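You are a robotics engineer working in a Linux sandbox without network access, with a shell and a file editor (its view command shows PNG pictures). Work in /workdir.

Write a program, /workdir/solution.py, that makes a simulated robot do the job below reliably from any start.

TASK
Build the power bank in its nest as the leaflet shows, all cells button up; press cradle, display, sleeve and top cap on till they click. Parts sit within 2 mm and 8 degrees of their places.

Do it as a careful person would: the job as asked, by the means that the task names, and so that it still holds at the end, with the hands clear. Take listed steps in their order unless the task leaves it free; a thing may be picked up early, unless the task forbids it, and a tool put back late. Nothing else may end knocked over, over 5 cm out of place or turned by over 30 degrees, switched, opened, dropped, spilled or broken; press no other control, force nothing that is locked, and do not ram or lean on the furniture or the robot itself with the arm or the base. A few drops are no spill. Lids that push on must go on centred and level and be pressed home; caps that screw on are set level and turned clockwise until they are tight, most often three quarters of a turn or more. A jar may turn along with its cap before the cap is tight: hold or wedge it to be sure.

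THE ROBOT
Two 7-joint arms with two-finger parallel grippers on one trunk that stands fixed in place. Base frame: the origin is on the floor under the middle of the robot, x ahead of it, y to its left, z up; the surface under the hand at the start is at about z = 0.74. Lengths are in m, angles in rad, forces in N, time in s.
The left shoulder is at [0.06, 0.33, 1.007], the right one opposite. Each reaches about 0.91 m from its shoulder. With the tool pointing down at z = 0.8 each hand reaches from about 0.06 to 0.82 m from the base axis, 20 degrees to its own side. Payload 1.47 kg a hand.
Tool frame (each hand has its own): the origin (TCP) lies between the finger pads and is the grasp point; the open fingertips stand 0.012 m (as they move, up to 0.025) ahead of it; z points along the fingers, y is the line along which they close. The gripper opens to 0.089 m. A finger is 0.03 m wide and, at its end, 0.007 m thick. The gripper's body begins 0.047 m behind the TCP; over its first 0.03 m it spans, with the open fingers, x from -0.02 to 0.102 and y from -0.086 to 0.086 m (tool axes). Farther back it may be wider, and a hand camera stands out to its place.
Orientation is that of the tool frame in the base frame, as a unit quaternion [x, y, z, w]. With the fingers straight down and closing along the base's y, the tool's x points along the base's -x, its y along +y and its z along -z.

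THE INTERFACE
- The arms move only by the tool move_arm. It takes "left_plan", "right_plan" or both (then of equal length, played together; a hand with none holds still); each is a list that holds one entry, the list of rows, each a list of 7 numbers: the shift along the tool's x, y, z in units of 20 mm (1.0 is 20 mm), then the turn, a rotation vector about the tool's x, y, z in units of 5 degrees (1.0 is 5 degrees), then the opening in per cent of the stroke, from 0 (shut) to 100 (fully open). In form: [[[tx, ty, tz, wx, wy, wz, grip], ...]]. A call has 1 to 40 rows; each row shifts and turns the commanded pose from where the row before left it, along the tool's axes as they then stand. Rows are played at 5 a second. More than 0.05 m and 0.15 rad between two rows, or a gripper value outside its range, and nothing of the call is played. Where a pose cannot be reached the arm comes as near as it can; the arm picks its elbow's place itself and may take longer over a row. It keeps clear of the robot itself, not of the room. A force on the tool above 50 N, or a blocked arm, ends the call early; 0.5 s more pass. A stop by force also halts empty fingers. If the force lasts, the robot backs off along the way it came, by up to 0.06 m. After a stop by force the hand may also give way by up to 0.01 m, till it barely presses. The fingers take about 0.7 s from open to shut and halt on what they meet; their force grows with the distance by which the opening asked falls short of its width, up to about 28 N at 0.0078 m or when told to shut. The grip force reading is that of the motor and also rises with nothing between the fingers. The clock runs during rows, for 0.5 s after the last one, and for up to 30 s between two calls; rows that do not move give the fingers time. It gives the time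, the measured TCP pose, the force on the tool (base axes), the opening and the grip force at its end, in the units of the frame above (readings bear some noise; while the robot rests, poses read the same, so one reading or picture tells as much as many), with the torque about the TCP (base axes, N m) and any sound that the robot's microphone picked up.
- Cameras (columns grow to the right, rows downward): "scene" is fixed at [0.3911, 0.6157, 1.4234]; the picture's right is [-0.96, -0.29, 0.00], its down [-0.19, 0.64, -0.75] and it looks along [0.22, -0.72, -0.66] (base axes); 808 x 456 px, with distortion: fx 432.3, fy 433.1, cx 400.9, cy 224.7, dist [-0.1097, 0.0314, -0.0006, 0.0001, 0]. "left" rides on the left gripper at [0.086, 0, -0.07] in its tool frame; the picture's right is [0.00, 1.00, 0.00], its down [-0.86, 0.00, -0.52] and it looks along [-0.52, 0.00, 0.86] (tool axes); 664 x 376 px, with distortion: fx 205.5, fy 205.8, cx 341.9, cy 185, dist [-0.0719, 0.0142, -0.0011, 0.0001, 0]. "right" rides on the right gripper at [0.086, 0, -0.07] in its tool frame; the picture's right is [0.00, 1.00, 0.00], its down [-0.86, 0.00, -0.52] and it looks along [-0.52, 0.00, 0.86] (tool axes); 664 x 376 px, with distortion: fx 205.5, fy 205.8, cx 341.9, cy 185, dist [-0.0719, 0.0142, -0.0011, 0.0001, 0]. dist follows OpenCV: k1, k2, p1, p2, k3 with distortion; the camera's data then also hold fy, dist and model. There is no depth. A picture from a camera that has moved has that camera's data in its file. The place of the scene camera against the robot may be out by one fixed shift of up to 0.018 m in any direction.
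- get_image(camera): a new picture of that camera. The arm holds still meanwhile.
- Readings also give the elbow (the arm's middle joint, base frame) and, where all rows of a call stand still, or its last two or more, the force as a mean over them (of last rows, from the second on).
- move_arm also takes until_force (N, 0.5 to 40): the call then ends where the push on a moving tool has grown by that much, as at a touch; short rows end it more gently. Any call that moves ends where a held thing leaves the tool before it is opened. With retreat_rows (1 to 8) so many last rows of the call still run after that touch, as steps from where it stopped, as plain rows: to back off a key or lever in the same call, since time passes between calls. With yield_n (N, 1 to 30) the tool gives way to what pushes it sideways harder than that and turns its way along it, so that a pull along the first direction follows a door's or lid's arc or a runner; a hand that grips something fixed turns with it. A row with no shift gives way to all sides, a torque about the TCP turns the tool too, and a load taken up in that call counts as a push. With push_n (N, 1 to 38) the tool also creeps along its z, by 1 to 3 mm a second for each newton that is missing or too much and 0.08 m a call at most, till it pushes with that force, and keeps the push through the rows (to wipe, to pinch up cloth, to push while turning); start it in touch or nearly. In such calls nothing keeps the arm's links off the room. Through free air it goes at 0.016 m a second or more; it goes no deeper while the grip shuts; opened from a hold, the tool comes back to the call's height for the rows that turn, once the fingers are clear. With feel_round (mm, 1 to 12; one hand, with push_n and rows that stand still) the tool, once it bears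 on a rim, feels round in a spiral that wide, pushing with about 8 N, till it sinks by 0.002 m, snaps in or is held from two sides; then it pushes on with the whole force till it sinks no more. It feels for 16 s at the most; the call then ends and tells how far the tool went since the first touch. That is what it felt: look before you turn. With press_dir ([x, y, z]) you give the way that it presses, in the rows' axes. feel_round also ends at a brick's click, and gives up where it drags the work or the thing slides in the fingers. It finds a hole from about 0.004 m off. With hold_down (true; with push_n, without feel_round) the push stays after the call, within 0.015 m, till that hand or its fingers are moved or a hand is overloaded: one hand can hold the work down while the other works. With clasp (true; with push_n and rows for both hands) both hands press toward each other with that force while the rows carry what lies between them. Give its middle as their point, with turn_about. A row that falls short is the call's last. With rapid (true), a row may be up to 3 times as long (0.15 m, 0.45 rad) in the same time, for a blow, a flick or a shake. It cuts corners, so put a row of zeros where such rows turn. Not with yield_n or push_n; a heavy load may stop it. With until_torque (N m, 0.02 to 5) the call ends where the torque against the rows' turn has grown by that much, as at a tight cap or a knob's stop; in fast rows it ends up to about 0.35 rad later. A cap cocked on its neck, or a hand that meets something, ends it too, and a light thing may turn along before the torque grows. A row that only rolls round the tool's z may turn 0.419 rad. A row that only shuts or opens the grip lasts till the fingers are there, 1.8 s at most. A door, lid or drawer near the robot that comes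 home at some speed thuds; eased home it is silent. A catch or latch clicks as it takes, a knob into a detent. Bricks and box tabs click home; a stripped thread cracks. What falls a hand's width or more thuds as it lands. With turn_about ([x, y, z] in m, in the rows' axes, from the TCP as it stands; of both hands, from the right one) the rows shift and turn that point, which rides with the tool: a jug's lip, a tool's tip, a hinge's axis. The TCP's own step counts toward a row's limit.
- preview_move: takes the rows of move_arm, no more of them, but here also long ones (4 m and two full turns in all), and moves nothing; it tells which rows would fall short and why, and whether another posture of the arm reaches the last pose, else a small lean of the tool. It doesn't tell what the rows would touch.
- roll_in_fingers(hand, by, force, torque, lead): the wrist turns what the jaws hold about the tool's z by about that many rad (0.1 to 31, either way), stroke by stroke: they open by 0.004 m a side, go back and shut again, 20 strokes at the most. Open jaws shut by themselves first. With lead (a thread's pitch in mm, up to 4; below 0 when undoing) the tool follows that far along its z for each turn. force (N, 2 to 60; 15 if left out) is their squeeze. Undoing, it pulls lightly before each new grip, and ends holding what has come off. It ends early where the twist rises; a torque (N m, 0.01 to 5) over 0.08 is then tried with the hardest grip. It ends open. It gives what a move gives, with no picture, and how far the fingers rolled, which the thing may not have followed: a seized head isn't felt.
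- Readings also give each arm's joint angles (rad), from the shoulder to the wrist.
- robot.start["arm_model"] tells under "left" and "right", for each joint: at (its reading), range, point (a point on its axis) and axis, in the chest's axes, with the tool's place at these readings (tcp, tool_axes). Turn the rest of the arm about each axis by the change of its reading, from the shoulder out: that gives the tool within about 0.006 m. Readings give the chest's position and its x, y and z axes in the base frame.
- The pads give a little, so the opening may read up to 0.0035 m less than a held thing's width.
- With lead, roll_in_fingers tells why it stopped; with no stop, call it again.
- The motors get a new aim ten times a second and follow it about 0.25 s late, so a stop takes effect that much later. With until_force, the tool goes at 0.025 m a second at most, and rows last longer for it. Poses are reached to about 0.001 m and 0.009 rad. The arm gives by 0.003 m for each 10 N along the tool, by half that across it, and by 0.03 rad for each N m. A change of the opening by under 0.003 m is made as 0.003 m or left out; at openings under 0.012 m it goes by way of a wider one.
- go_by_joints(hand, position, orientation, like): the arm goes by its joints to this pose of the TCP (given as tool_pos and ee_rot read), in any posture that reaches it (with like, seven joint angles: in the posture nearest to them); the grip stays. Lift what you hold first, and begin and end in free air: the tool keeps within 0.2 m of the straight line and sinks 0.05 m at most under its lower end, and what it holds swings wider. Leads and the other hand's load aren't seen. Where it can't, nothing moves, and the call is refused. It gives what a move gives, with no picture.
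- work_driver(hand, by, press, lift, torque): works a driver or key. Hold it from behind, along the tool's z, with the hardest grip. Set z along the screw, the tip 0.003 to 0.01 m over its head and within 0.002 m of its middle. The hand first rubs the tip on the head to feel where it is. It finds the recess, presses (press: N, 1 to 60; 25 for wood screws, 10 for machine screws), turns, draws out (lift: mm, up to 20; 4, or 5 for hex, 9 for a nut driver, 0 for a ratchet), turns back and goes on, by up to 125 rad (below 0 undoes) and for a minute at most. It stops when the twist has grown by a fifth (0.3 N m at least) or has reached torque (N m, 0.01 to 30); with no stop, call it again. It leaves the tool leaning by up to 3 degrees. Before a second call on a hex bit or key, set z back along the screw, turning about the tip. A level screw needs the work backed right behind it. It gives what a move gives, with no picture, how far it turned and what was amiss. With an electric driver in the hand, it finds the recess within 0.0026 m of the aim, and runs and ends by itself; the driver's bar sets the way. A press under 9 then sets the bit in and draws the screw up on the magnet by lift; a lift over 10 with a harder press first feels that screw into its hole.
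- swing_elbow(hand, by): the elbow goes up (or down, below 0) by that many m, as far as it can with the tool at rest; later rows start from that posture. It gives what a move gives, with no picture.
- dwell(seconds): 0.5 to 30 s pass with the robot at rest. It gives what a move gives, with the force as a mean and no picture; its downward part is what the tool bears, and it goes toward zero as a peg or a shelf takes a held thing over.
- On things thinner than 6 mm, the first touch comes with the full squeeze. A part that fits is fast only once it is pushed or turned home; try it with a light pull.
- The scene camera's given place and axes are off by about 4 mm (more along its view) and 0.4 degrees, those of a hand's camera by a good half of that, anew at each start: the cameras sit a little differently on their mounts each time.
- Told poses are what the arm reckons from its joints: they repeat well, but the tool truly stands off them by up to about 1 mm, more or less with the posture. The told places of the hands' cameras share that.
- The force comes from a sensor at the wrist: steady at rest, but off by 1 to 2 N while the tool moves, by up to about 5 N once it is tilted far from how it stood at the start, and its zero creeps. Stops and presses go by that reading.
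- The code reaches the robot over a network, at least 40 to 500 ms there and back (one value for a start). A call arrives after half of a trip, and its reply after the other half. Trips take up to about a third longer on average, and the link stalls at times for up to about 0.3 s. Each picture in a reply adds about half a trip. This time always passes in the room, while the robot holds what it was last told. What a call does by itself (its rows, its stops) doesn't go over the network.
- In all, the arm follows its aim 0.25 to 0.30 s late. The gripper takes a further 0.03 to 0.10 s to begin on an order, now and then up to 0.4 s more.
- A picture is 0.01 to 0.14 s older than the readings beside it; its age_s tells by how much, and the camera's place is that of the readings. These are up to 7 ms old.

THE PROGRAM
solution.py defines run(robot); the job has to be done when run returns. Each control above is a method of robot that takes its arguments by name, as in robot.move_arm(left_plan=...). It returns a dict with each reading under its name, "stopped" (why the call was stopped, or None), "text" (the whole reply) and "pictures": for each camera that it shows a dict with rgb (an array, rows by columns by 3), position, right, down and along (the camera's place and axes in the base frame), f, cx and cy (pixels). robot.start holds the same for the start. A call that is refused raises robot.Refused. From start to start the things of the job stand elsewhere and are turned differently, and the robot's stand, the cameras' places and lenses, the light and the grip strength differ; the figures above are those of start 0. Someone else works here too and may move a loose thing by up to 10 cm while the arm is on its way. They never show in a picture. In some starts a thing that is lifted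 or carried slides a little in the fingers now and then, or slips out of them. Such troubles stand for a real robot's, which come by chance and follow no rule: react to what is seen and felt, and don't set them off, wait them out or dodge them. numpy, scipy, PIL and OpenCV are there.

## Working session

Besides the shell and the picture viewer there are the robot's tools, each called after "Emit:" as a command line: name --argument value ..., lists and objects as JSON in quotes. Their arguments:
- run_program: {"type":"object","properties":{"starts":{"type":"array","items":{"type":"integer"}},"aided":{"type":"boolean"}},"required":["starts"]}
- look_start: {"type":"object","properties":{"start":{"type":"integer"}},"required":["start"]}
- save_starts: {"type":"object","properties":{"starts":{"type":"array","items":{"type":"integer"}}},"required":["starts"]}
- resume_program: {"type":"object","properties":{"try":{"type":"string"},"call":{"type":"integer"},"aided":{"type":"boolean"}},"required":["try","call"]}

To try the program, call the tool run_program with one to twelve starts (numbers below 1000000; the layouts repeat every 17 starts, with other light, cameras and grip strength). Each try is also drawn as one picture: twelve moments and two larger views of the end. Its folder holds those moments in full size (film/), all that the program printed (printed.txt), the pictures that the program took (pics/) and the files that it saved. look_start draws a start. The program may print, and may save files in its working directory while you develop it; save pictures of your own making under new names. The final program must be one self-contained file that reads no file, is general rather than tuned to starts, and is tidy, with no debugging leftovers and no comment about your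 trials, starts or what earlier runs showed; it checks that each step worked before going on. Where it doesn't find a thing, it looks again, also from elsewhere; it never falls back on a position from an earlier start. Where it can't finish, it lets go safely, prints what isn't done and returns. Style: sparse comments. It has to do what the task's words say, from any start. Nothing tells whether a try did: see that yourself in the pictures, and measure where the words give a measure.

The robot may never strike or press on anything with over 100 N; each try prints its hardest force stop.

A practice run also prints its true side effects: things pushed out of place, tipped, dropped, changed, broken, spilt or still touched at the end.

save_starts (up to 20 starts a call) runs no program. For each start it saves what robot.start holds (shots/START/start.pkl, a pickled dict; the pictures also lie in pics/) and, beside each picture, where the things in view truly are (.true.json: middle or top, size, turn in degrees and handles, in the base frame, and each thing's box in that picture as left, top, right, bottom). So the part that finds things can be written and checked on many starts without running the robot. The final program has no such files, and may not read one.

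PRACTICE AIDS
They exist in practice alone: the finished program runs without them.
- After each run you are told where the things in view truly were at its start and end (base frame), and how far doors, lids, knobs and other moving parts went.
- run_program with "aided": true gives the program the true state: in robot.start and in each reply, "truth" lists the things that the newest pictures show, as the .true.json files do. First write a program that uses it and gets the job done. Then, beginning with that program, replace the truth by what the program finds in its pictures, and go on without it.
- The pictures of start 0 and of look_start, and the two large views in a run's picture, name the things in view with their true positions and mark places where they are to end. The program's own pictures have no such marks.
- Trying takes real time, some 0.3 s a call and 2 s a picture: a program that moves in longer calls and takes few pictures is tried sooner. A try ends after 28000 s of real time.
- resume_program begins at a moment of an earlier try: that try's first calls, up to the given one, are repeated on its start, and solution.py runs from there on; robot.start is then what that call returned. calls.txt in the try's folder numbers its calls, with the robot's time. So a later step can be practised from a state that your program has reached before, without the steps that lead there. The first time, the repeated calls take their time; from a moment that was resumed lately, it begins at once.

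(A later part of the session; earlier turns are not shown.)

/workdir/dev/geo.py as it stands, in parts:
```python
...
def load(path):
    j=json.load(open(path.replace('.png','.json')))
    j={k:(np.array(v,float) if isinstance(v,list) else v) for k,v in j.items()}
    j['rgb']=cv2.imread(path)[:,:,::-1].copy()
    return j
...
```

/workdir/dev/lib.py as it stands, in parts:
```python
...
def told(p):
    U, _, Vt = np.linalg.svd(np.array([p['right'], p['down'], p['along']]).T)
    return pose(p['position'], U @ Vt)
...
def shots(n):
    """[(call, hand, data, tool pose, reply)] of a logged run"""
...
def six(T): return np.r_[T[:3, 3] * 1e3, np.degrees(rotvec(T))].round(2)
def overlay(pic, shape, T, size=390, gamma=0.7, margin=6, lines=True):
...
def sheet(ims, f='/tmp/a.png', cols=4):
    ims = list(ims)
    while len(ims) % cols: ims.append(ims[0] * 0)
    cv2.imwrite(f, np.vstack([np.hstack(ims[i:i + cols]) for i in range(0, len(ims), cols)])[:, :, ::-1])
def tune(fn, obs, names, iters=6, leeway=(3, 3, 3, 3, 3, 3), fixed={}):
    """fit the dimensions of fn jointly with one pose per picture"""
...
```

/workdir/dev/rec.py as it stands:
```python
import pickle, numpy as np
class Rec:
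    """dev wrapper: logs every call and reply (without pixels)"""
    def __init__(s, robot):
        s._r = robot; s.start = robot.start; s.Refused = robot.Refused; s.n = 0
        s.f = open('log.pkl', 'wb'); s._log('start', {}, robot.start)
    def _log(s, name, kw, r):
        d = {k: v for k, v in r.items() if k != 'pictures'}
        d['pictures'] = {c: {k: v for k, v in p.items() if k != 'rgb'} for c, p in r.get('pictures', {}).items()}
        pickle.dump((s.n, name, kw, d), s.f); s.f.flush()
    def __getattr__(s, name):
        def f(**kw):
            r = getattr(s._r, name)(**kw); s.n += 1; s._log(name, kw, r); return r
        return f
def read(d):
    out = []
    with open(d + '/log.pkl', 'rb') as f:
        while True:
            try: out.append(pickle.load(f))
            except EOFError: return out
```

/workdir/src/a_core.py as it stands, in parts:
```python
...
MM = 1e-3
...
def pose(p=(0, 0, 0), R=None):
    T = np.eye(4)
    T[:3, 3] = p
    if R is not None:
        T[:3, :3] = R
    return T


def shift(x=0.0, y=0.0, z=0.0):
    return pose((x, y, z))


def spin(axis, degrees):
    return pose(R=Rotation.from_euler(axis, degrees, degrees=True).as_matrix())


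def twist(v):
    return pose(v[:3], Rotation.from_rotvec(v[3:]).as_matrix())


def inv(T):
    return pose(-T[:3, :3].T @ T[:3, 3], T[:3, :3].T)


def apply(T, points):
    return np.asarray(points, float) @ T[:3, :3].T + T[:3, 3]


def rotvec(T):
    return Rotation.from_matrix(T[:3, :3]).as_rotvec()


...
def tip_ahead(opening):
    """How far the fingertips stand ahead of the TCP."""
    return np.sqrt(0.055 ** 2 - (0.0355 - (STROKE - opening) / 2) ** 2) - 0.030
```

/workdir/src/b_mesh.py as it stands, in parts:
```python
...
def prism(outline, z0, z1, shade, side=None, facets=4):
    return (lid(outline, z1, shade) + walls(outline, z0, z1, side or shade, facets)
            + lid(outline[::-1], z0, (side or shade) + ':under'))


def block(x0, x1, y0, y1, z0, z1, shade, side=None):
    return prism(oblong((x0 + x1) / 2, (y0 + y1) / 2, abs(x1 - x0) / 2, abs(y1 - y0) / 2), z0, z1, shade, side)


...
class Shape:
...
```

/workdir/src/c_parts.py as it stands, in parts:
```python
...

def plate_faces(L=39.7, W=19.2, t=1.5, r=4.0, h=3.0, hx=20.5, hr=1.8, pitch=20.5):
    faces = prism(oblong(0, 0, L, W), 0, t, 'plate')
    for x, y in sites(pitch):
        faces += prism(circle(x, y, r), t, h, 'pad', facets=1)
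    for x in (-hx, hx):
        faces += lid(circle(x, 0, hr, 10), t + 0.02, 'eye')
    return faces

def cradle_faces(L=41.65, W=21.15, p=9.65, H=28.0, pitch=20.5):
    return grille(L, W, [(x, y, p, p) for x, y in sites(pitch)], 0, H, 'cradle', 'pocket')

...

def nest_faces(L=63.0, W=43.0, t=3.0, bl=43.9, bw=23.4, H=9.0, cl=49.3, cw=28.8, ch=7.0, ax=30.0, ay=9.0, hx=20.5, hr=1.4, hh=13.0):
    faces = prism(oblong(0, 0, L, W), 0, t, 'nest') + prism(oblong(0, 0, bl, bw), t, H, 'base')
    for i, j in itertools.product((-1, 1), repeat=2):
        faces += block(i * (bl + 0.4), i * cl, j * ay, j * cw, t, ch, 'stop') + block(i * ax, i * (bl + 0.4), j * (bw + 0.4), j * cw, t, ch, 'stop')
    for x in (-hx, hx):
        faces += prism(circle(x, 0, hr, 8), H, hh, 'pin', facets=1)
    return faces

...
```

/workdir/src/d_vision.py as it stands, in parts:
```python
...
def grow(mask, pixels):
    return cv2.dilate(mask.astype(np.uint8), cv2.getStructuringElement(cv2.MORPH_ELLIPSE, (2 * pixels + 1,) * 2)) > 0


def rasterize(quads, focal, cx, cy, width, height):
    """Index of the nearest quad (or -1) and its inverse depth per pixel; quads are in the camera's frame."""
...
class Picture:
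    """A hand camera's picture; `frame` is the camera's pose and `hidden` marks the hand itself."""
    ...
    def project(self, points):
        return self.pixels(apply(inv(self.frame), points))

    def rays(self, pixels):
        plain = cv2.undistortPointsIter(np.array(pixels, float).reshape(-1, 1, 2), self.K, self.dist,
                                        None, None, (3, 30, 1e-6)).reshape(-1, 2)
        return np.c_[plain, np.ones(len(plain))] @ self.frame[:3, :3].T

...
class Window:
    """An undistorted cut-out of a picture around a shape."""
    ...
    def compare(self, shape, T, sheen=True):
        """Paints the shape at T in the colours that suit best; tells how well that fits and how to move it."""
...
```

View /tmp/a.png

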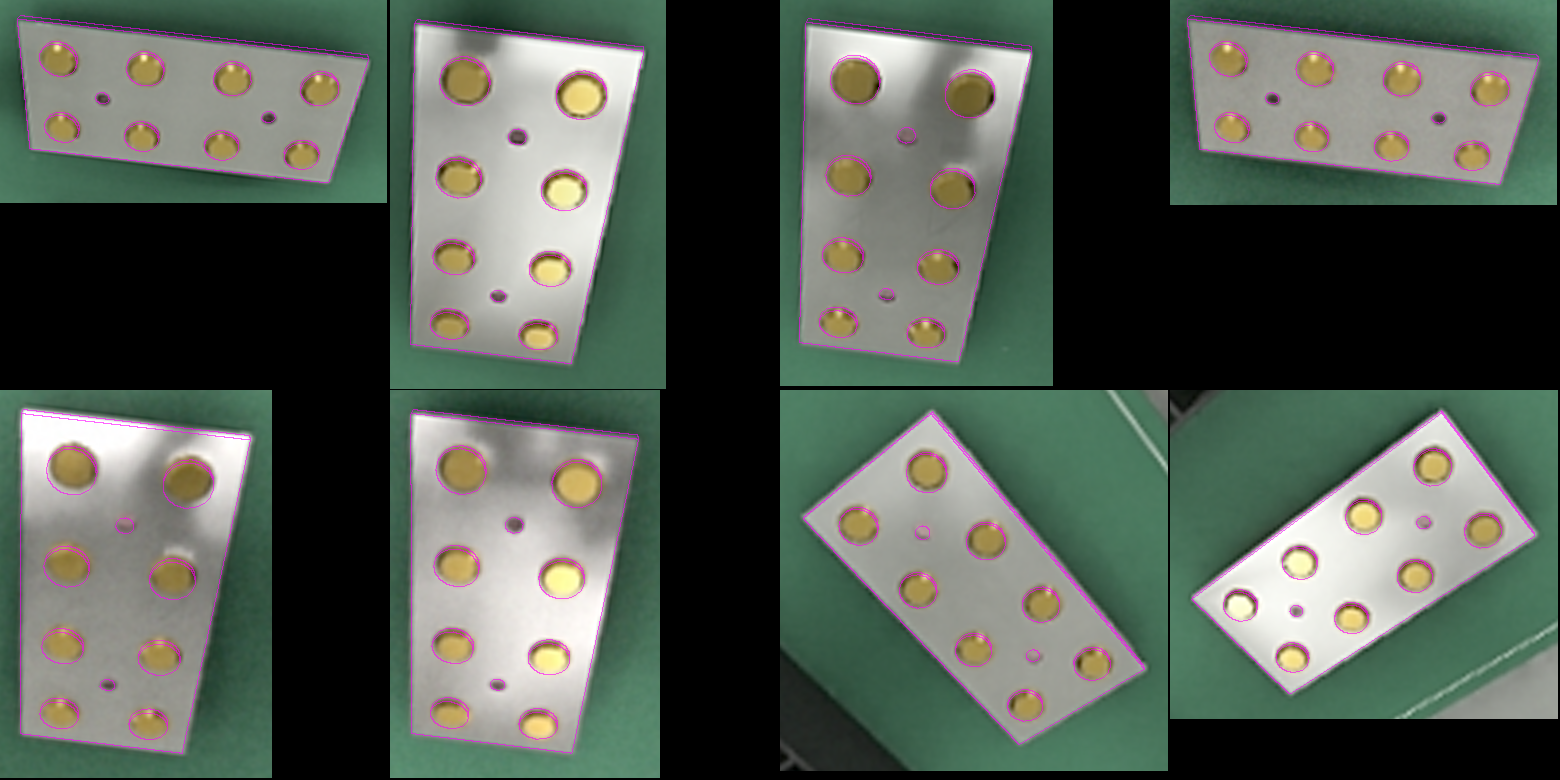

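```bash
cd /workdir && python3 - <<'EOF'
import re
s=open('src/c_parts.py').read()
s=s.replace("L=39.7, W=19.2, t=1.5, r=4.0, h=3.0, hx=20.5, hr=1.8, pitch=20.5","L=40.0, W=19.33, t=1.8, r=4.35, h=3.2, hx=20.5, hr=1.7, pitch=20.5")
s=s.replace("L=41.65, W=21.15, p=9.65, H=28.0, pitch=20.5","L=41.62, W=21.06, p=9.56, H=27.8, pitch=20.5")
s=s.replace("L=63.0, W=43.0, t=3.0, bl=43.9, bw=23.4, H=9.0, cl=49.3, cw=28.8, ch=7.0, ax=30.0, ay=9.0, hx=20.5, hr=1.4, hh=13.0","L=62.19, W=42.17, t=2.65, bl=43.88, bw=23.4, H=8.81, cl=50.37, cw=28.68, ch=7.0, ax=30.17, ay=9.85, hx=20.3, hr=1.4, hh=12.15")
open('src/c_parts.py','w').write(s)
EOF
cd dev; cat > an3.py <<'EOF'
from lib import *
from scipy.optimize import least_squares
S=shots(4)[:26]
P=[Picture(s[2],told(s[2])) for s in S]
for p in P: p.hidden[215:,170:275]=1; p.hidden[215:,410:520]=1; p.hidden[280:,:250]=1; p.hidden[280:,430:]=1; p.hidden[330:]=1
O=[(Shape(plate_faces()),shift(0.495,0.145,0.754)@spin('z',-90)),(Shape(cradle_faces()),shift(0.57,0.145,0.746)@spin('z',-90)),(Shape(nest_faces()),shift(0.57,0.015,0.746)@spin('z',-90))]
if not os.path.exists('/tmp/obs.pkl'):
    obs=[]
    for i,p in enumerate(P):
        for o,(sh,T) in enumerate(O):
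            m=fit(sh,T,[p],(5,5,5,1,1,1),zooms=(.2,.4,1.),rounds=12)
            if m.score>0.6 and m.area>1200: obs.append((i,o,inv(p.frame)@m.T,m.results[0]['hessian']))
    pickle.dump(obs,open('/tmp/obs.pkl','wb'))
obs=pickle.load(open('/tmp/obs.pkl','rb')); print(len(obs))
U=np.repeat([1e-3,np.pi/180],3)
Ls=[np.linalg.cholesky(np.linalg.inv(np.linalg.inv(H*np.outer(U,U))*9+np.diag([.03,.03,.1,.1,.1,.03])**2)).T for *_,H in obs]
for mode in ('cam','tool'):
    B=[p.frame if mode=='cam' else pose(s[3][:3,3]-p.frame[:3,:3]@[0,.0373,.1043],p.frame[:3,:3]) for p,s in zip(P,S)]
    piv=shift(0,.0373,.1043)
    def cams(x): return [B[i]@piv@twist(x[24+6*i:30+6*i]*U)@twist(x[6*(i>=13):6*(i>=13)+6]*U)@inv(piv) for i in range(26)]
    def res(x):
        C=cams(x); r=[]
        for (i,o,M,H),L in zip(obs,Ls):
            M=M.copy(); M[:3,3]*=1+x[12+o]/100
            T=pose(x[15:18]*1e-3)@O[o][1]
            if o==2: T=pose(x[18:21]*1e-3)@T
            if o==1: T=pose(x[21:24]*1e-3)@T
            D=inv(C[i]@M)@T; r.append(L@(np.r_[D[:3,3],rotvec(D)]/U))
        r.append(x[24:]/np.tile([.5,.5,.5,.1,.1,.1],26)); return np.concatenate(r)
    s=least_squares(res,np.zeros(24+6*26),loss='soft_l1',max_nfev=12); x=s.x
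    print(mode,'cost',s.cost,'X',x[:6],x[6:12],'scale',x[12:15],'world',x[15:18],'nest',x[18:21],'cradle',x[21:24])
    d=x[24:].reshape(26,6); W=np.array([np.r_[B[i][:3,:3]@d[i,:3],B[i][:3,:3]@d[i,3:]] for i in range(26)])
    print(np.c_[W[:13],W[13:]].round(2)); print(W.std(0))
print(np.array([(s[3][:3,3]-apply(p.frame,[0,.0373,.1043]))*1e3 for p,s in zip(P,S)]).T.round(1))
EOF
time python3 an3.py
```

```text
77
cam cost 281.2237145271016 X [ 0.3   -0.759  2.643  0.172 -0.124  0.031] [ 1.896  0.446  0.344 -0.112 -0.044  0.042] scale [-0.126 -0.285 -0.994] world [-0.757  0.069  0.465] nest [-0.046  0.113  1.484] cradle [ 0.041 -0.044  0.521]
[[ 0.23  0.3  -0.13  0.01  0.03 -0.04  0.16 -0.    0.07 -0.01  0.02 -0.02]
 [ 0.2   0.13  0.04  0.05  0.02  0.03 -0.14 -0.44  0.18  0.08  0.02  0.03]
 [ 0.3   0.42 -0.24  0.02  0.02  0.01 -0.04 -0.35 -0.02  0.02  0.    0.01]
 [-0.16  0.    0.1  -0.07  0.01 -0.11  0.05 -0.35  0.02 -0.01 -0.    0.01]
 [ 0.08  0.3  -0.16  0.01  0.02 -0.07 -0.2  -0.07 -0.07 -0.01  0.01  0.01]
 [ 0.1  -0.36 -0.05  0.03 -0.02  0.02  0.07  0.04  0.05 -0.01  0.01  0.07]
 [ 0.1   0.32 -0.08  0.04  0.01  0.   -0.19 -0.07  0.12  0.05  0.02  0.03]
 [ 0.06  0.42  0.08  0.01 -0.05  0.01 -0.16 -0.37  0.01  0.02  0.03  0.02]
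 [-0.25  0.31  0.02  0.01  0.07 -0.03 -0.36 -0.25  0.15  0.05 -0.02  0.05]
 [-0.09  0.17  0.01  0.06  0.    0.04 -0.05 -0.26 -0.3   0.09  0.06 -0.03]
 [ 0.39  0.37  0.15  0.03  0.    0.04 -0.02 -0.51  0.07 -0.03  0.02 -0.07]
 [ 0.03  0.53 -0.09 -0.03 -0.    0.01 -0.11 -0.57 -0.16  0.03  0.04 -0.06]
 [ 0.27  0.32  0.1  -0.03 -0.01  0.06 -0.12 -0.14 -0.04 -0.06  0.04 -0.08]]
[0.181 0.325 0.12  0.038 0.023 0.044]
tool cost 292.48645175287936 X [ 0.236 -0.692  2.065  0.188 -0.111  0.045] [ 1.715  0.838 -0.812 -0.089 -0.002  0.055] scale [ 0.32   0.164 -0.48 ] world [-0.106  0.336  0.517] nest [ 0.315 -0.545  1.299] cradle [ 0.396 -0.051  0.457]
[[ 0.23  0.07  0.    0.03 -0.04 -0.03 -0.05  0.28  0.05  0.05  0.05  0.  ]
 [ 0.32 -0.09 -0.13  0.05  0.07  0.01 -0.26  0.27  0.04  0.08  0.05  0.03]
 [ 0.19  0.06 -0.11  0.02 -0.02  0.01  0.07  0.13  0.03  0.02  0.01  0.  ]
 [ 0.05  0.01 -0.07  0.02 -0.01 -0.1  -0.05 -0.03  0.11 -0.01  0.04  0.01]
 [ 0.15 -0.08 -0.4   0.01  0.01 -0.08 -0.14 -0.01 -0.08  0.01  0.09  0.01]
 [ 0.32 -0.52 -0.25 -0.02 -0.05  0.    0.06  0.37 -0.    0.13  0.01  0.14]
 [ 0.19 -0.14 -0.27  0.02 -0.01  0.01 -0.06  0.04  0.08  0.1   0.04  0.02]
 [ 0.11  0.05 -0.11  0.04 -0.06  0.02 -0.33 -0.    0.25  0.05  0.08  0.02]
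 [-0.09 -0.14  0.04  0.02  0.04 -0.02 -0.44 -0.02  0.36 -0.    0.16  0.02]
 [ 0.09 -0.13 -0.1   0.05 -0.01  0.04 -0.13 -0.17 -0.05  0.07  0.06  0.02]
 [ 0.31 -0.14 -0.21  0.06 -0.03  0.05 -0.25  0.02  0.14 -0.01  0.06 -0.09]
 [ 0.18 -0.25 -0.1  -0.04  0.02  0.02 -0.34 -0.01  0.01  0.05  0.06 -0.09]
 [ 0.16  0.02 -0.01 -0.02 -0.1   0.07 -0.19  0.08  0.33 -0.02  0.06 -0.07]]
[0.213 0.172 0.17  0.039 0.054 0.053]
[[ 0.4  0.5  0.6  0.4  0.5  0.4  0.6  0.7  0.5  0.6  0.8  0.6  0.6  0.8  0.7  0.6  0.9  0.8  0.8  0.7  1.   1.   0.8  0.8  0.7  0.7]
 [ 0.5  0.5  0.5  0.2  0.5  0.4  0.6  0.5  0.7  0.6  0.9  1.2  0.6 -0.1 -0.3 -0.1 -0.   0.3 -0.   0.  -0.3 -0.1  0.  -0.4 -0.4 -0.2]
 [ 0.   0.3  0.1  0.2  0.3  0.4  0.4  0.4  0.1  0.2  0.5 -0.1  0.4 -0.3 -0.4 -0.4 -0.6 -0.5 -0.4 -0.5 -0.6 -0.6 -0.6 -0.4 -0.7 -0.6]]
real	0m31.826s
user	0m30.652s
sys	0m0.916s
```

```bash
cd /workdir/dev; python3 - <<'EOF'
from lib import *
S4=shots(4); S5=shots(5)
def g(im,z,gm=.5): return (255*(cv2.resize(im,None,fx=z,fy=z,interpolation=cv2.INTER_CUBIC)/255.)**gm).astype(np.uint8)
def pad(im,h=520,w=520):
    o=np.zeros((h,w,3),np.uint8); im=im[:h,:w]; o[:im.shape[0],:im.shape[1]]=im; return o
ims=[g(S4[8][2]['rgb'][210:376,400:566],3.1), g(S4[-1][2]['rgb'][::-1,::-1][130:230,272:372],5.2), g(S4[-3][2]['rgb'][::-1,::-1][115:245,240:370],4),
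 g(S5[34][2]['rgb'][::-1,::-1][160:350,170:370],2.6), g(S5[16][2]['rgb'][::-1,::-1][80:230,230:380],3.4), g(S5[12][2]['rgb'][135:275,272:412],3.7,1)]
sheet(ims,cols=3)
EOF
```

```text
Traceback (most recent call last):
  File "<stdin>", line 8, in <module>
  File "/workdir/dev/lib.py", line 35, in sheet
    cv2.imwrite(f, np.vstack([np.hstack(ims[i:i + cols]) for i in range(0, len(ims), cols)])[:, :, ::-1])
                              ~~~~~~~~~^^^^^^^^^^^^^^^^^
ValueError: all the input array dimensions except for the concatenation axis must match exactly, but along dimension 0, the array at index 0 has size 515 and the array at index 1 has size 520
```

View /tmp/a.png

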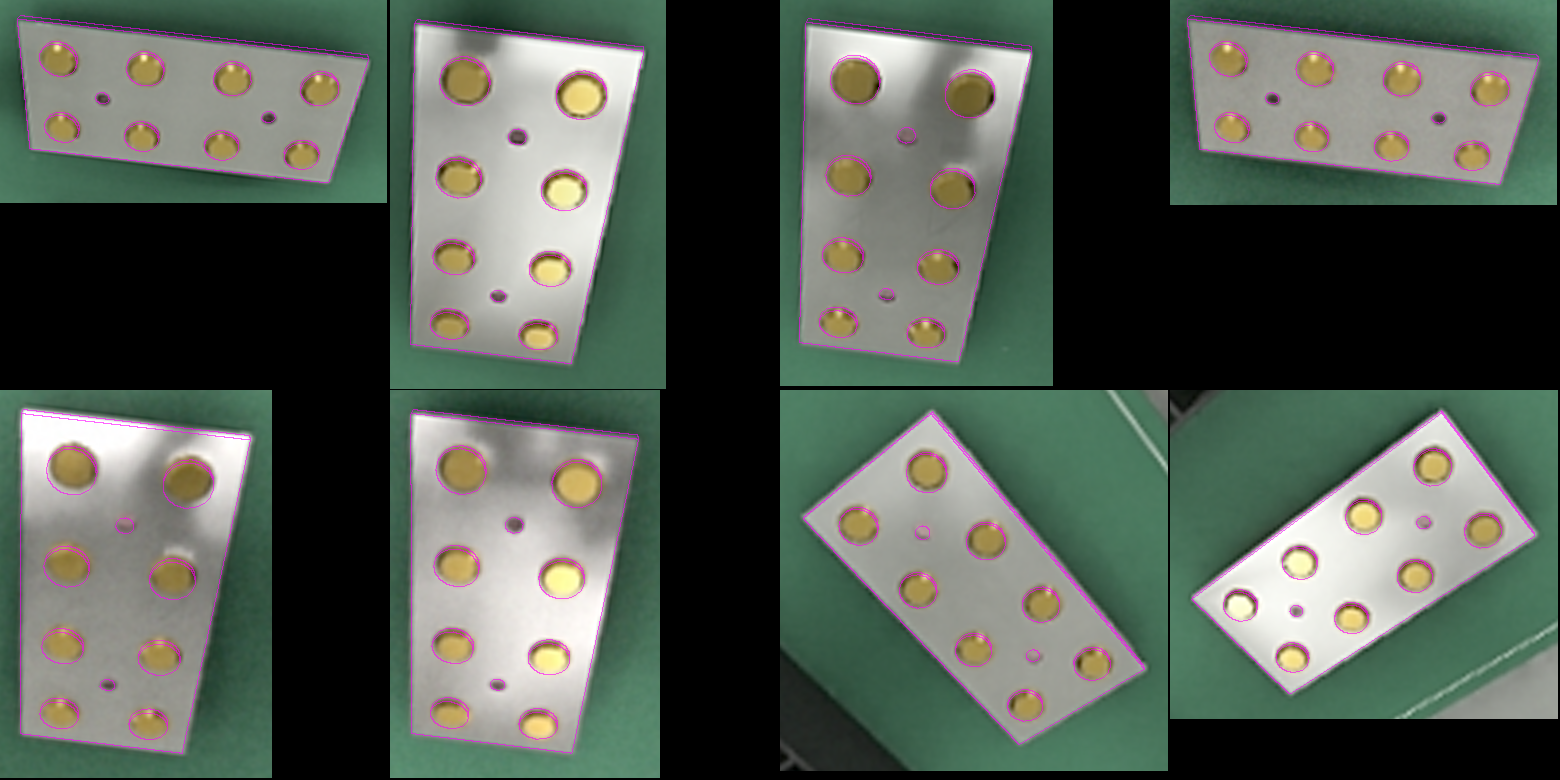

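```bash
cd /workdir/dev; rm -f /tmp/a.png; cat >> lib.py <<'EOF'
def zoomed(im, size=390, gm=.6):
    z = size / max(im.shape[:2]); im = (255 * (cv2.resize(np.ascontiguousarray(im).astype(np.uint8), None, fx=z, fy=z, interpolation=cv2.INTER_CUBIC) / 255.) ** gm).astype(np.uint8)[:size, :size]
    o = np.zeros((size, size, 3), np.uint8); o[:im.shape[0], :im.shape[1]] = im; return o
if os.path.exists('/tmp/a.png'): os.remove('/tmp/a.png')
EOF
python3 - <<'EOF'
from lib import *
S4=shots(4); S5=shots(5)
ims=[S4[8][2]['rgb'][210:376,400:566], S4[-1][2]['rgb'][::-1,::-1][130:230,272:372], S4[-3][2]['rgb'][::-1,::-1][115:245,240:370],
 S5[34][2]['rgb'][::-1,::-1][160:350,170:370], S5[16][2]['rgb'][::-1,::-1][80:230,230:380], S5[12][2]['rgb'][135:275,272:412]]
sheet([zoomed(i,480,.55) for i in ims],cols=3)
EOF
```

```text
(no output)
```

View /tmp/a.png

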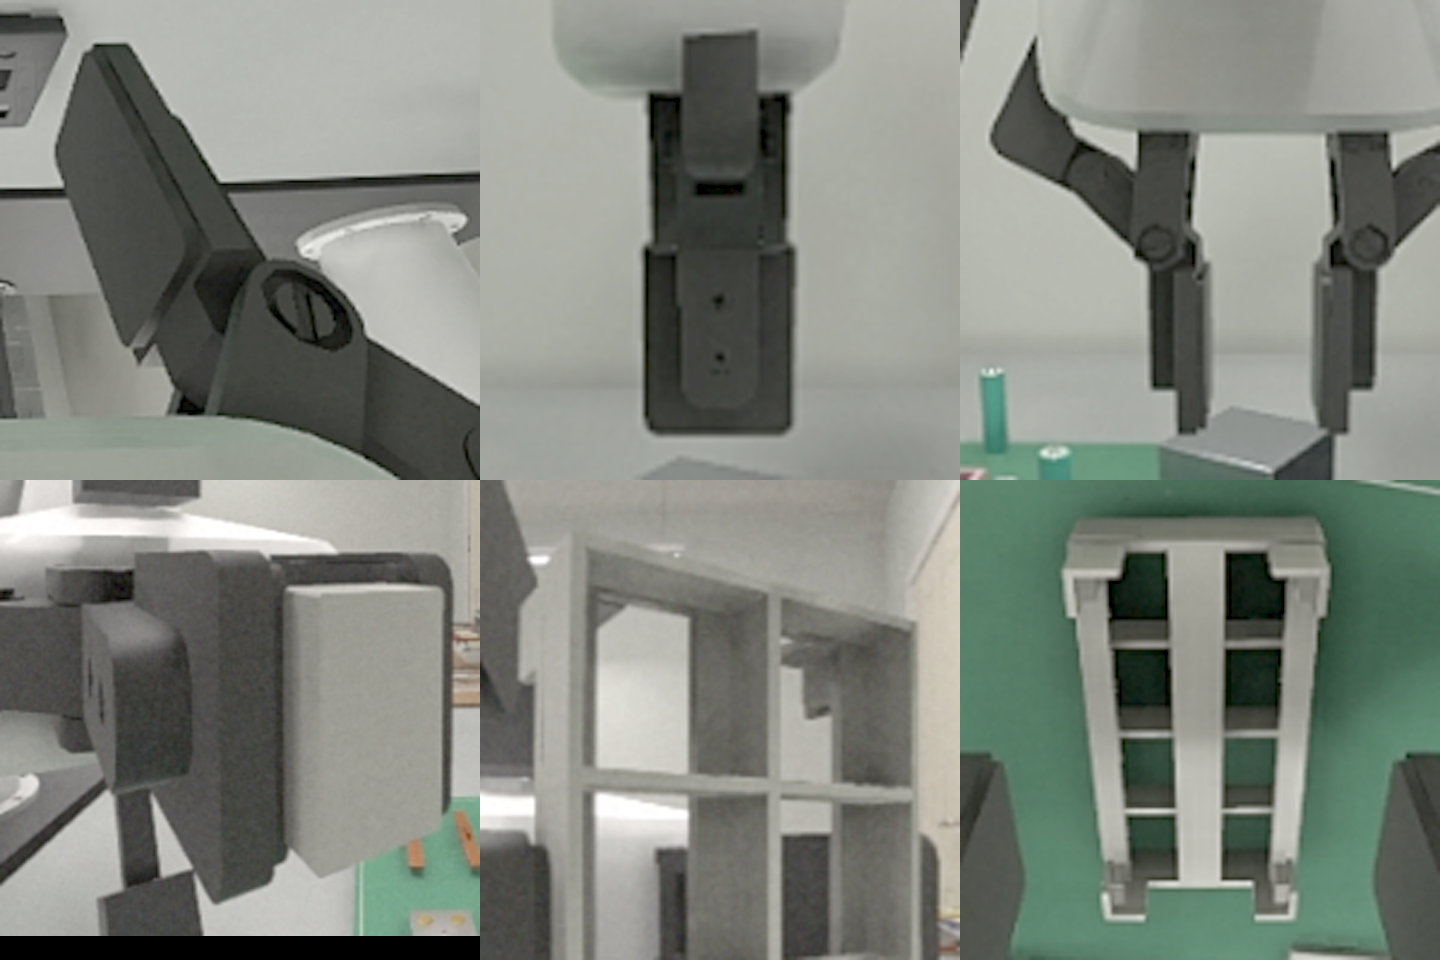

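```bash
cd /workdir; cat >> src/c_parts.py <<'EOF'

def bevelled(x0, x1, half, cut):
    return [(x0, cut - half), (x0 + cut, -half), (x1 - cut, -half), (x1, cut - half), (x1, half - cut), (x1 - cut, half), (x0 + cut, half), (x0, half - cut)]

def finger_faces(w=88.8, gap=0.0, e=0.0, pw=14.6, pt=2.0, pe=0.4, pl=37.0, fw=15.0, ft=7.0, fl=37.5, kw=7.5, kt=13.0, ke=8.0, c=1.2, kc=3.0):
    tip, y = tip_ahead(w * MM) / MM + e, w / 2 + gap
    faces = []
    for side in (-1, 1):
        for outline, y0, y1 in ((bevelled(tip - pl, tip - pe, pw, c), y, y + pt), (bevelled(tip - fl, tip, fw, c), y + pt, y + ft), (bevelled(tip - 48, tip - ke, kw, kc), y + ft, y + kt)):
            faces += prism(outline, *sorted((side * y0, side * y1)), 'finger')
    return [(np.roll(corners, -1, 1), shade) for corners, shade in faces]

def linkage_faces(w=88.8):
    tip, y = tip_ahead(w * MM) / MM, w / 2
    faces = block(-27, 27, -48, 48, -100, -58, 'body')
    for side in (-1, 1):
        outline = [(side * a, b) for a, b in ((y + 4, tip - 38), (y + 1, tip - 46), (13, -76), (50, -76), (y + 42, tip - 64), (y + 17, tip - 38))][::side]
        faces += [(np.roll(corners, 1, 1), shade) for corners, shade in prism(outline, -15, 15.5, 'link')]
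    return faces
EOF
cd dev; cat >> lib.py <<'EOF'
U6 = np.repeat([1e-3, np.pi / 180], 3)
X2 = dict(left=[0.236, -0.692, 2.3, 0.188, -0.111, 0.045], right=[1.715, 0.838, -0.55, -0.089, -0.002, 0.055])
def mount0():
    a = np.radians(31.13); return pose(R=np.array([[0, 1, 0], [-np.cos(a), 0, -np.sin(a)], [-np.sin(a), 0, np.cos(a)]]).T)
def calpic(s, X=X2):
    """picture of start 2 with calibrated frame; .tool = refined tool pose"""
    C = told(s[2]); tool = pose(s[3][:3, 3], C[:3, :3] @ mount0()[:3, :3].T)
    p = Picture(s[2], tool @ mount0() @ twist(np.array(X[s[1]]) * U6) @ shift(0, -.0373, -.1043)); p.tool = tool; p.w = s[4][s[1] + '_opening']
    return p
def hide(p, faces, px=3):
    q = apply(inv(p.frame) @ p.tool, Shape(faces).quads)
    idx, _ = rasterize(q, 205.5, 450, 250, 900, 500)
    v, u = np.mgrid[:p.height, :p.width]; r = (p.rays(np.dstack([u, v])) @ p.frame[:3, :3]).reshape(p.height, p.width, 3)
    p.hidden = grow(cv2.remap((idx >= 0).astype(np.uint8), (r[..., :2] * 205.5 + [450, 250]).astype(np.float32), None, cv2.INTER_NEAREST), px).astype(np.uint8); return p
EOF
cat > an4.py <<'EOF'
from lib import *
import lib
S4=shots(4); S5=shots(5)
print(np.mean([six(inv(mount0())@inv(s[3])@told(s[2]))[3:] for s in S4+S5],0))
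ims=[]
for SS in ([S4[i] for i in (8,7,20,21,3,16)],[S5[6],S5[7],S5[12],S5[13]],[S5[8],S5[14]],[S5[18],S5[19]],[S5[32]]):
    P=[calpic(s) for s in SS]; w=P[0].w*1e3; print(w,[p.w for p in P])
    for p in P: hide(p,linkage_faces(w))
    sh,obs=tune(finger_faces,[(p,p.tool) for p in P],['gap','e','pw','fw','ft','pt','pl','kt','ke','c'] if w>80 else ['gap','e','ft'],leeway=(.2,.2,.2,0,0,0) if w>80 else (0,.3,0,0,0,0),fixed=dict(w=w),iters=8)
    print(np.array([six(inv(o[2])@o[1])[:3] for o in obs]).T)
    p=P[0]; p.rgb[p.hidden>0]+=[40,0,0]
    if len(ims)<3: ims.append(overlay(p,sh,obs[0][1],520,margin=30))
sheet(ims,cols=3)
EOF
time python3 an4.py
```

```text
[-0.013 -0.026  0.046]
88.8 [0.0888, 0.0888, 0.0888, 0.0888, 0.0888, 0.0888]
finger_faces score [0.71 0.73 0.75 0.73 0.69 0.62] last step 0.04 
   gap=-0.09(0.01), e=-0.02(0.08), pw=14.59(0.01), fw=15.88(0.01), ft=6.81(0.01), pt=1.46(0.01), pl=37.39(0.02), kt=14.04(0.01), ke=7.68(0.01), c=1.69(0.01)
[[ 0.8   0.81  0.75  0.74  0.83  0.77]
 [ 0.08  0.09  0.01  0.    0.08  0.  ]
 [-2.72 -2.73 -2.41 -2.38 -2.68 -2.4 ]]
62.300000000000004 [0.0623, 0.0623, 0.0616, 0.0616]
finger_faces score [0.52 0.4  0.44 0.39] last step 0.01 
   gap=0.20(0.00), e=-1.64(0.01), ft=7.43(0.01)
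[[ 0.    0.    0.   -0.  ]
 [ 0.04  0.04 -0.22 -0.19]
 [-0.   -0.    0.   -0.  ]]
42.3 [0.0423, 0.0423]
finger_faces score [0.45 0.43] last step 0.07 
   gap=-0.16(0.01), e=-1.58(0.02), ft=7.33(0.01)
[[-0.    0.  ]
 [ 0.03  0.06]
 [-0.   -0.  ]]
22.8 [0.0228, 0.0228]
finger_faces score [0.58 0.54] last step 0.07 
   gap=0.12(0.00), e=-1.89(0.02), ft=7.17(0.01)
[[ 0.    0.  ]
 [ 0.03  0.04]
 [-0.   -0.  ]]
14.0 [0.014]
finger_faces score [0.62] last step 0.0 
   gap=-0.32(0.01), e=-1.27(0.01), ft=7.05(0.01)
[[-0.  ]
 [ 0.05]
 [-0.  ]]
real	0m56.615s
user	0m52.319s
sys	0m2.656s
```

View /tmp/a.png

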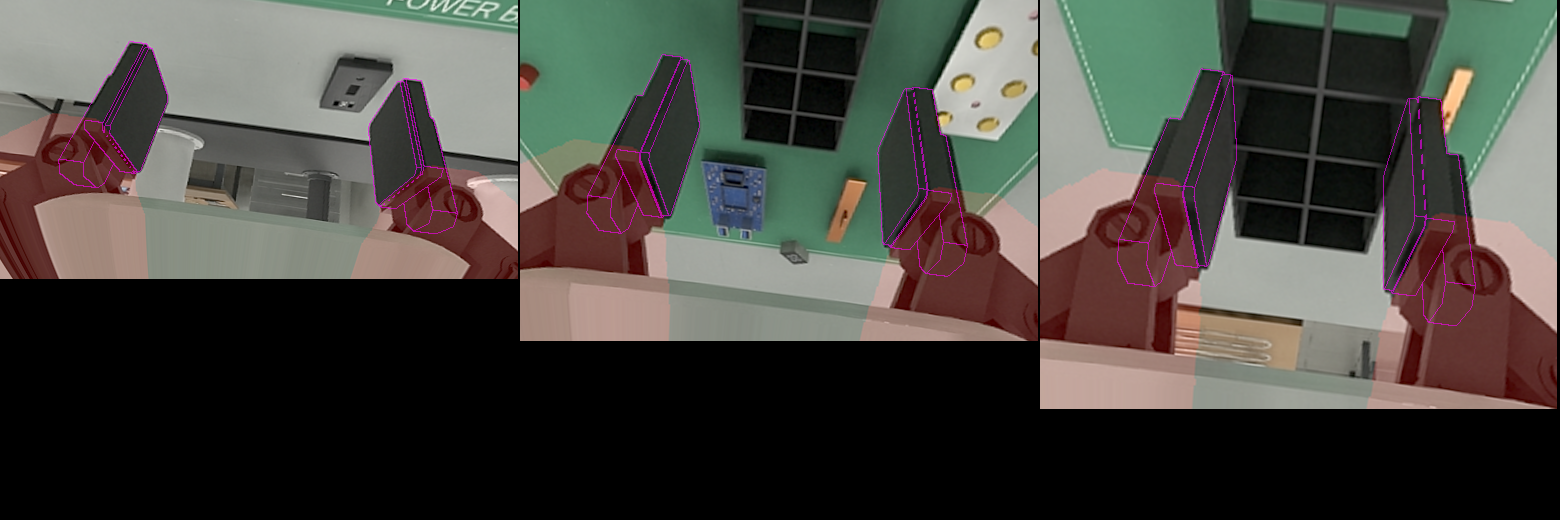

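```bash
cd /workdir; sed -i "s/block(-27, 27, -48, 48, -100, -58, 'body')/block(-22, 22, -48, 48, -90, -47, 'body')/; s/pw=14.6, pt=2.0, pe=0.4, pl=37.0, fw=15.0, ft=7.0, fl=37.5, kw=7.5, kt=13.0, ke=8.0, c=1.2/pw=14.8, pt=1.5, pe=0.4, pl=37.8, fw=16.0, ft=7.0, fl=38.0, kw=7.5, kt=14.2, ke=7.8, c=1.7/" src/c_parts.py; cd dev; cat > an4.py <<'EOF'
from lib import *
S4=shots(4); S5=shots(5)
for SS in ([S4[i] for i in (8,7,20,21,3,16)],[S5[6],S5[7],S5[12],S5[13]],[S5[18],S5[19]]):
    P=[calpic(s) for s in SS]; w=P[0].w*1e3
    for p in P: hide(p,linkage_faces(w))
    sh,obs=tune(finger_faces,[(p,p.tool) for p in P],['gap','e','pw','fw','ft','pt','pl','kt','ke','c'] if w>80 else ['gap','e','ft'],leeway=(0,0,0,0,0,0),fixed=dict(w=w,e=-1.5),iters=8)
EOF
cat > an5.py <<'EOF'
from lib import *
S4=shots(4); S5=shots(5)
def pic(s): p=calpic(s); return hide(p,finger_faces(p.w*1e3,e=-1.7)+linkage_faces(p.w*1e3))
P=[pic(s) for s in S4[:26]]; Q=[pic(s) for s in S5]
ims=[]
def go(fn,T0,pics,names,show=1,n=6,lee=(.5,.5,.5,.5,.5,.5),iters=10,more=P):
    sh=Shape(fn())
    def area(p):
        c=p.project(apply(T0,sh.corners))
        if c.min()<5 or c[:,0].max()>660 or c[:,1].max()>370: return 0
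        r=Window(p,sh,T0).compare(sh,T0); return r['area'].sum() if r else 0
    pics=pics+sorted(more,key=area)[::-1][:n]
    T=fit(sh,T0,pics,(3,3,1,1,1,3),zooms=(.3,.5,1) if sh.high[0]>.02 else (.7,1)).T
    sh,obs=tune(fn,[(p,T) for p in pics],names,leeway=lee,iters=iters)
    print(np.array([six(inv(T0)@o[1]) for o in obs]).T[:3])
    ims.extend(overlay(o[0],sh,o[1]) for o in obs[:show]); ims.append(overlay(obs[-1][0],sh,obs[-1][1]))
at=lambda x,y,z,a: shift(x,y,z)@spin('z',a)
Z=(.3,.3,0,0,0,.3)
if sys.argv[1]=='a':
    go(spacer_faces,at(.682,.112,.7463,-171),[Q[13],Q[12],Q[6]],['L','W','p','h1','h2','s','sl','h3','H','bx','by','ax','ay','px','py'],n=4,lee=Z)
    go(board_faces,at(.6,.27,.7543,-90),[Q[25],Q[24],Q[19]],['L','W','t','ux','uy','ul','uw','H','dx','dl','dw','fw','fh','bx','bl'],n=4,lee=Z)
    go(bar_faces,at(.53,.27,.7543,-90),[Q[19],Q[18],Q[25]],['L','W','t','l','H'],n=4,lee=Z)
    go(display_faces,at(.555,.347,.7463,-56),[Q[31],Q[30],Q[25]],['L','W','H'],n=3,lee=Z)
    sheet(ims,'/tmp/b.png')
else:
    go(button_faces,at(.7,.188,.7463,0),[Q[37],Q[36],Q[12]],['r','H'],n=2,lee=Z)
    go(cap_faces,at(.3415,.0664,.7403,1.6),[Q[43],Q[42]],['L','W','z0','z1','H','ux','uy','ul','uw','dx','dl','dw','bx','br'],n=5,lee=Z)
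    go(cell_faces,at(.652,.022,.7463,0),[Q[12],Q[6]],['r','H','r1','r2','H2'],n=5,lee=Z)
    go(sleeve_faces,at(.4547,-.2173,.7697,-32.5+90)@spin('x',90)@shift(z=-.041),[],['L','W','H','t'],n=8,lee=(.5,.5,.5,.2,.2,.2))
    sheet(ims,'/tmp/c.png')
EOF
(python3 an4.py; python3 an5.py b) > /tmp/o1 2>&1 & python3 an5.py a; wait; cat /tmp/o1
```

```text
spacer_faces score [0.69 0.74 0.76 0.69 0.72 0.75 0.78] last step 0.02 
   L=41.48(0.01), W=21.16(0.00), p=9.69(0.00), h1=7.68(0.01), h2=10.05(0.01), s=5.50(0.00), sl=39.86(0.01), h3=16.51(0.02), H=19.68(0.01), bx=39.41(0.01), by=18.80(0.01), ax=32.74(0.02), ay=11.88(0.01), px=33.46(0.02), py=16.07(0.01)
[[ 0.44  0.17 -0.22  0.39 -0.36 -0.12 -0.65]
 [-0.25 -0.4  -0.23 -1.12 -0.4  -0.02 -0.06]
 [ 1.13  1.13  1.13  1.13  1.13  1.13  1.12]]
board_faces score [0.42 0.43 0.54 0.49 0.59 0.56 0.55] last step 0.03 
   L=39.01(0.02), W=18.38(0.01), t=1.69(0.01), ux=-26.18(0.02), uy=8.05(0.01), ul=7.18(0.01), uw=3.42(0.01), H=11.49(0.01), dx=5.94(0.02), dl=12.38(0.01), dw=7.40(0.01), fw=1.15(0.02), fh=3.68(0.02), bx=28.73(0.02), bl=4.86(0.01)
[[-0.2  -0.25 -0.02  0.19 -0.06 -0.41 -0.31]
 [-0.17 -0.16 -0.16 -0.09 -0.32 -0.01  0.4 ]
 [ 0.75  0.75  0.75  0.75  0.75  0.75  0.74]]
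bar_faces score [0.74 0.74 0.78 0.73 0.78 0.79 0.76] last step 0.01 
   L=39.45(0.01), W=5.21(0.00), t=0.58(0.02), l=6.83(0.02), H=6.81(0.02)
[[-0.72 -0.51 -1.04 -0.63 -1.46 -1.09 -0.15]
 [ 0.28  0.08 -1.01  0.31 -0.17  0.44  0.05]
 [ 0.86  0.86  0.87  0.86  0.86  0.86  0.86]]
display_faces score [0.54 0.46 0.64 0.55 0.6  0.61] last step 0.0 
   L=12.00(0.02), W=6.85(0.01), H=9.39(0.04)
[[-0.4  -0.13 -0.46 -0.06 -0.63  0.1 ]
 [-0.37 -0.41 -0.04  0.19  0.89  1.05]
 [ 1.15  1.15  1.14  1.15  1.13  1.15]]
finger_faces score [0.7  0.71 0.74 0.72 0.68 0.62] last step 0.04 
   gap=0.33(0.00), e=-1.79(0.01), pw=14.77(0.01), fw=15.77(0.01), ft=7.02(0.01), pt=1.16(0.01), pl=37.70(0.02), kt=14.18(0.00), ke=7.80(0.01), c=1.61(0.01)
finger_faces score [0.63 0.62 0.49 0.45] last step 0.0 
   gap=0.07(0.00), e=-1.77(0.01), ft=6.99(0.01)
finger_faces score [0.69 0.6 ] last step 0.0 
   gap=0.06(0.00), e=-1.75(0.01), ft=6.97(0.01)
button_faces score [0.68 0.76 0.75 0.83 0.8 ] last step 0.01 
   r=4.37(0.01), H=9.54(0.03)
[[-0.06 -0.32 -0.22  0.72  0.17]
 [ 0.94  0.66  0.98  0.48  0.53]
 [ 0.67  0.66  0.66  0.68  0.67]]
cap_faces score [0.58 0.64 0.63 0.64 0.67 0.65 0.67] last step 0.03 
   L=43.55(0.01), W=23.37(0.00), z0=3.40(0.02), z1=10.97(0.03), H=12.34(0.01), ux=-26.18(0.02), uy=7.84(0.01), ul=6.47(0.01), uw=2.80(0.01), dx=6.23(0.01), dl=9.88(0.01), dw=4.75(0.01), bx=29.25(0.01), br=3.58(0.01)
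[[1.72 2.05 1.58 2.21 1.55 1.38 2.03]
 [1.72 1.63 1.37 1.21 1.71 2.2  1.17]
 [1.56 1.56 1.56 1.56 1.56 1.56 1.56]]
cell_faces score [0.54 0.43 0.55 0.61 0.6  0.57 0.42] last step 0.01 
   r=9.25(0.01), H=64.06(0.02), r1=7.05(0.01), r2=4.21(0.01), H2=64.55(0.02)
[[-0.97  0.26  0.43 -0.04  0.34 -0.86  0.58]
 [-0.22 -0.16  0.07  0.45 -0.29  0.15 -0.05]
 [ 1.01  1.01  1.01  1.01  1.01  1.01  1.01]]
Traceback (most recent call last):
  File "/workdir/dev/an5.py", line 29, in <module>
    go(sleeve_faces,at(.4547,-.2173,.7697,-32.5+90)@spin('x',90)@shift(z=-.041),[],['L','W','H','t'],n=8,lee=(.5,.5,.5,.2,.2,.2))
    ~~^^^^^^^^^^^^^^^^^^^^^^^^^^^^^^^^^^^^^^^^^^^^^^^^^^^^^^^^^^^^^^^^^^^^^^^^^^^^^^^^^^^^^^^^^^^^^^^^^^^^^^^^^^^^^^^^^^^^^^^^^^^
  File "/workdir/dev/an5.py", line 14, in go
    sh,obs=tune(fn,[(p,T) for p in pics],names,leeway=lee,iters=iters)
           ~~~~^^^^^^^^^^^^^^^^^^^^^^^^^^^^^^^^^^^^^^^^^^^^^^^^^^^^^^^
  File "/workdir/dev/lib.py", line 54, in tune
    r0 = res(sh, T); wt = 1 / (1 + r0 ** 2 / (9 * np.median(r0 ** 2) + 30))
  File "/workdir/dev/lib.py", line 52, in res
    a = blur(w.coverage(w.render(s, T)[0], n + 2), .6); d = (w.image - a[..., :n] @ r['colours'] - a[..., n:n + 1] * ground) * gate
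                                                                                    ~^^^^^^^^^^^
TypeError: 'NoneType' object is not subscriptable
```

View /tmp/b.png

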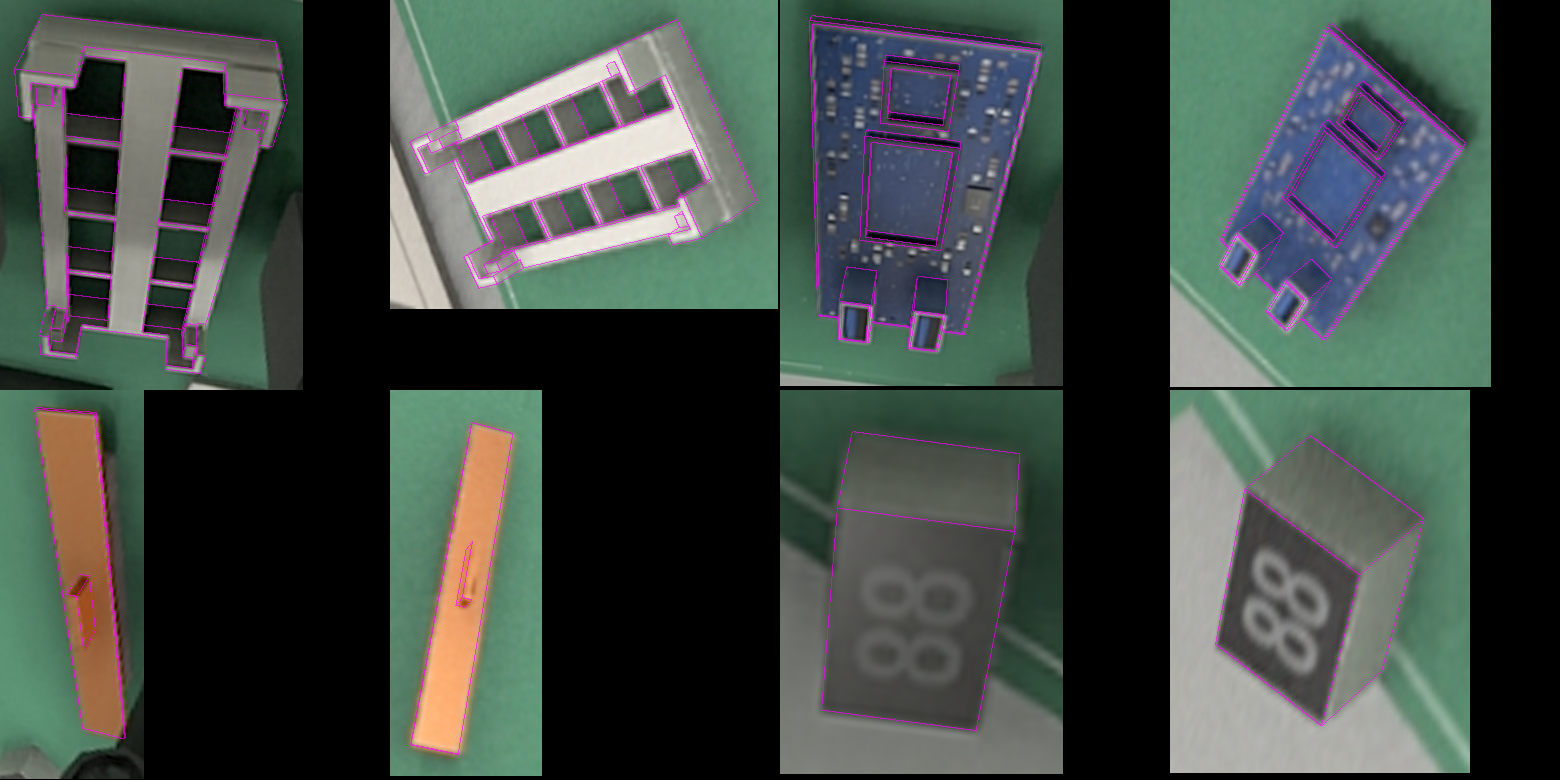

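View /tmp/c.png

```text
The path /tmp/c.png does not exist. Please provide a valid path.
```

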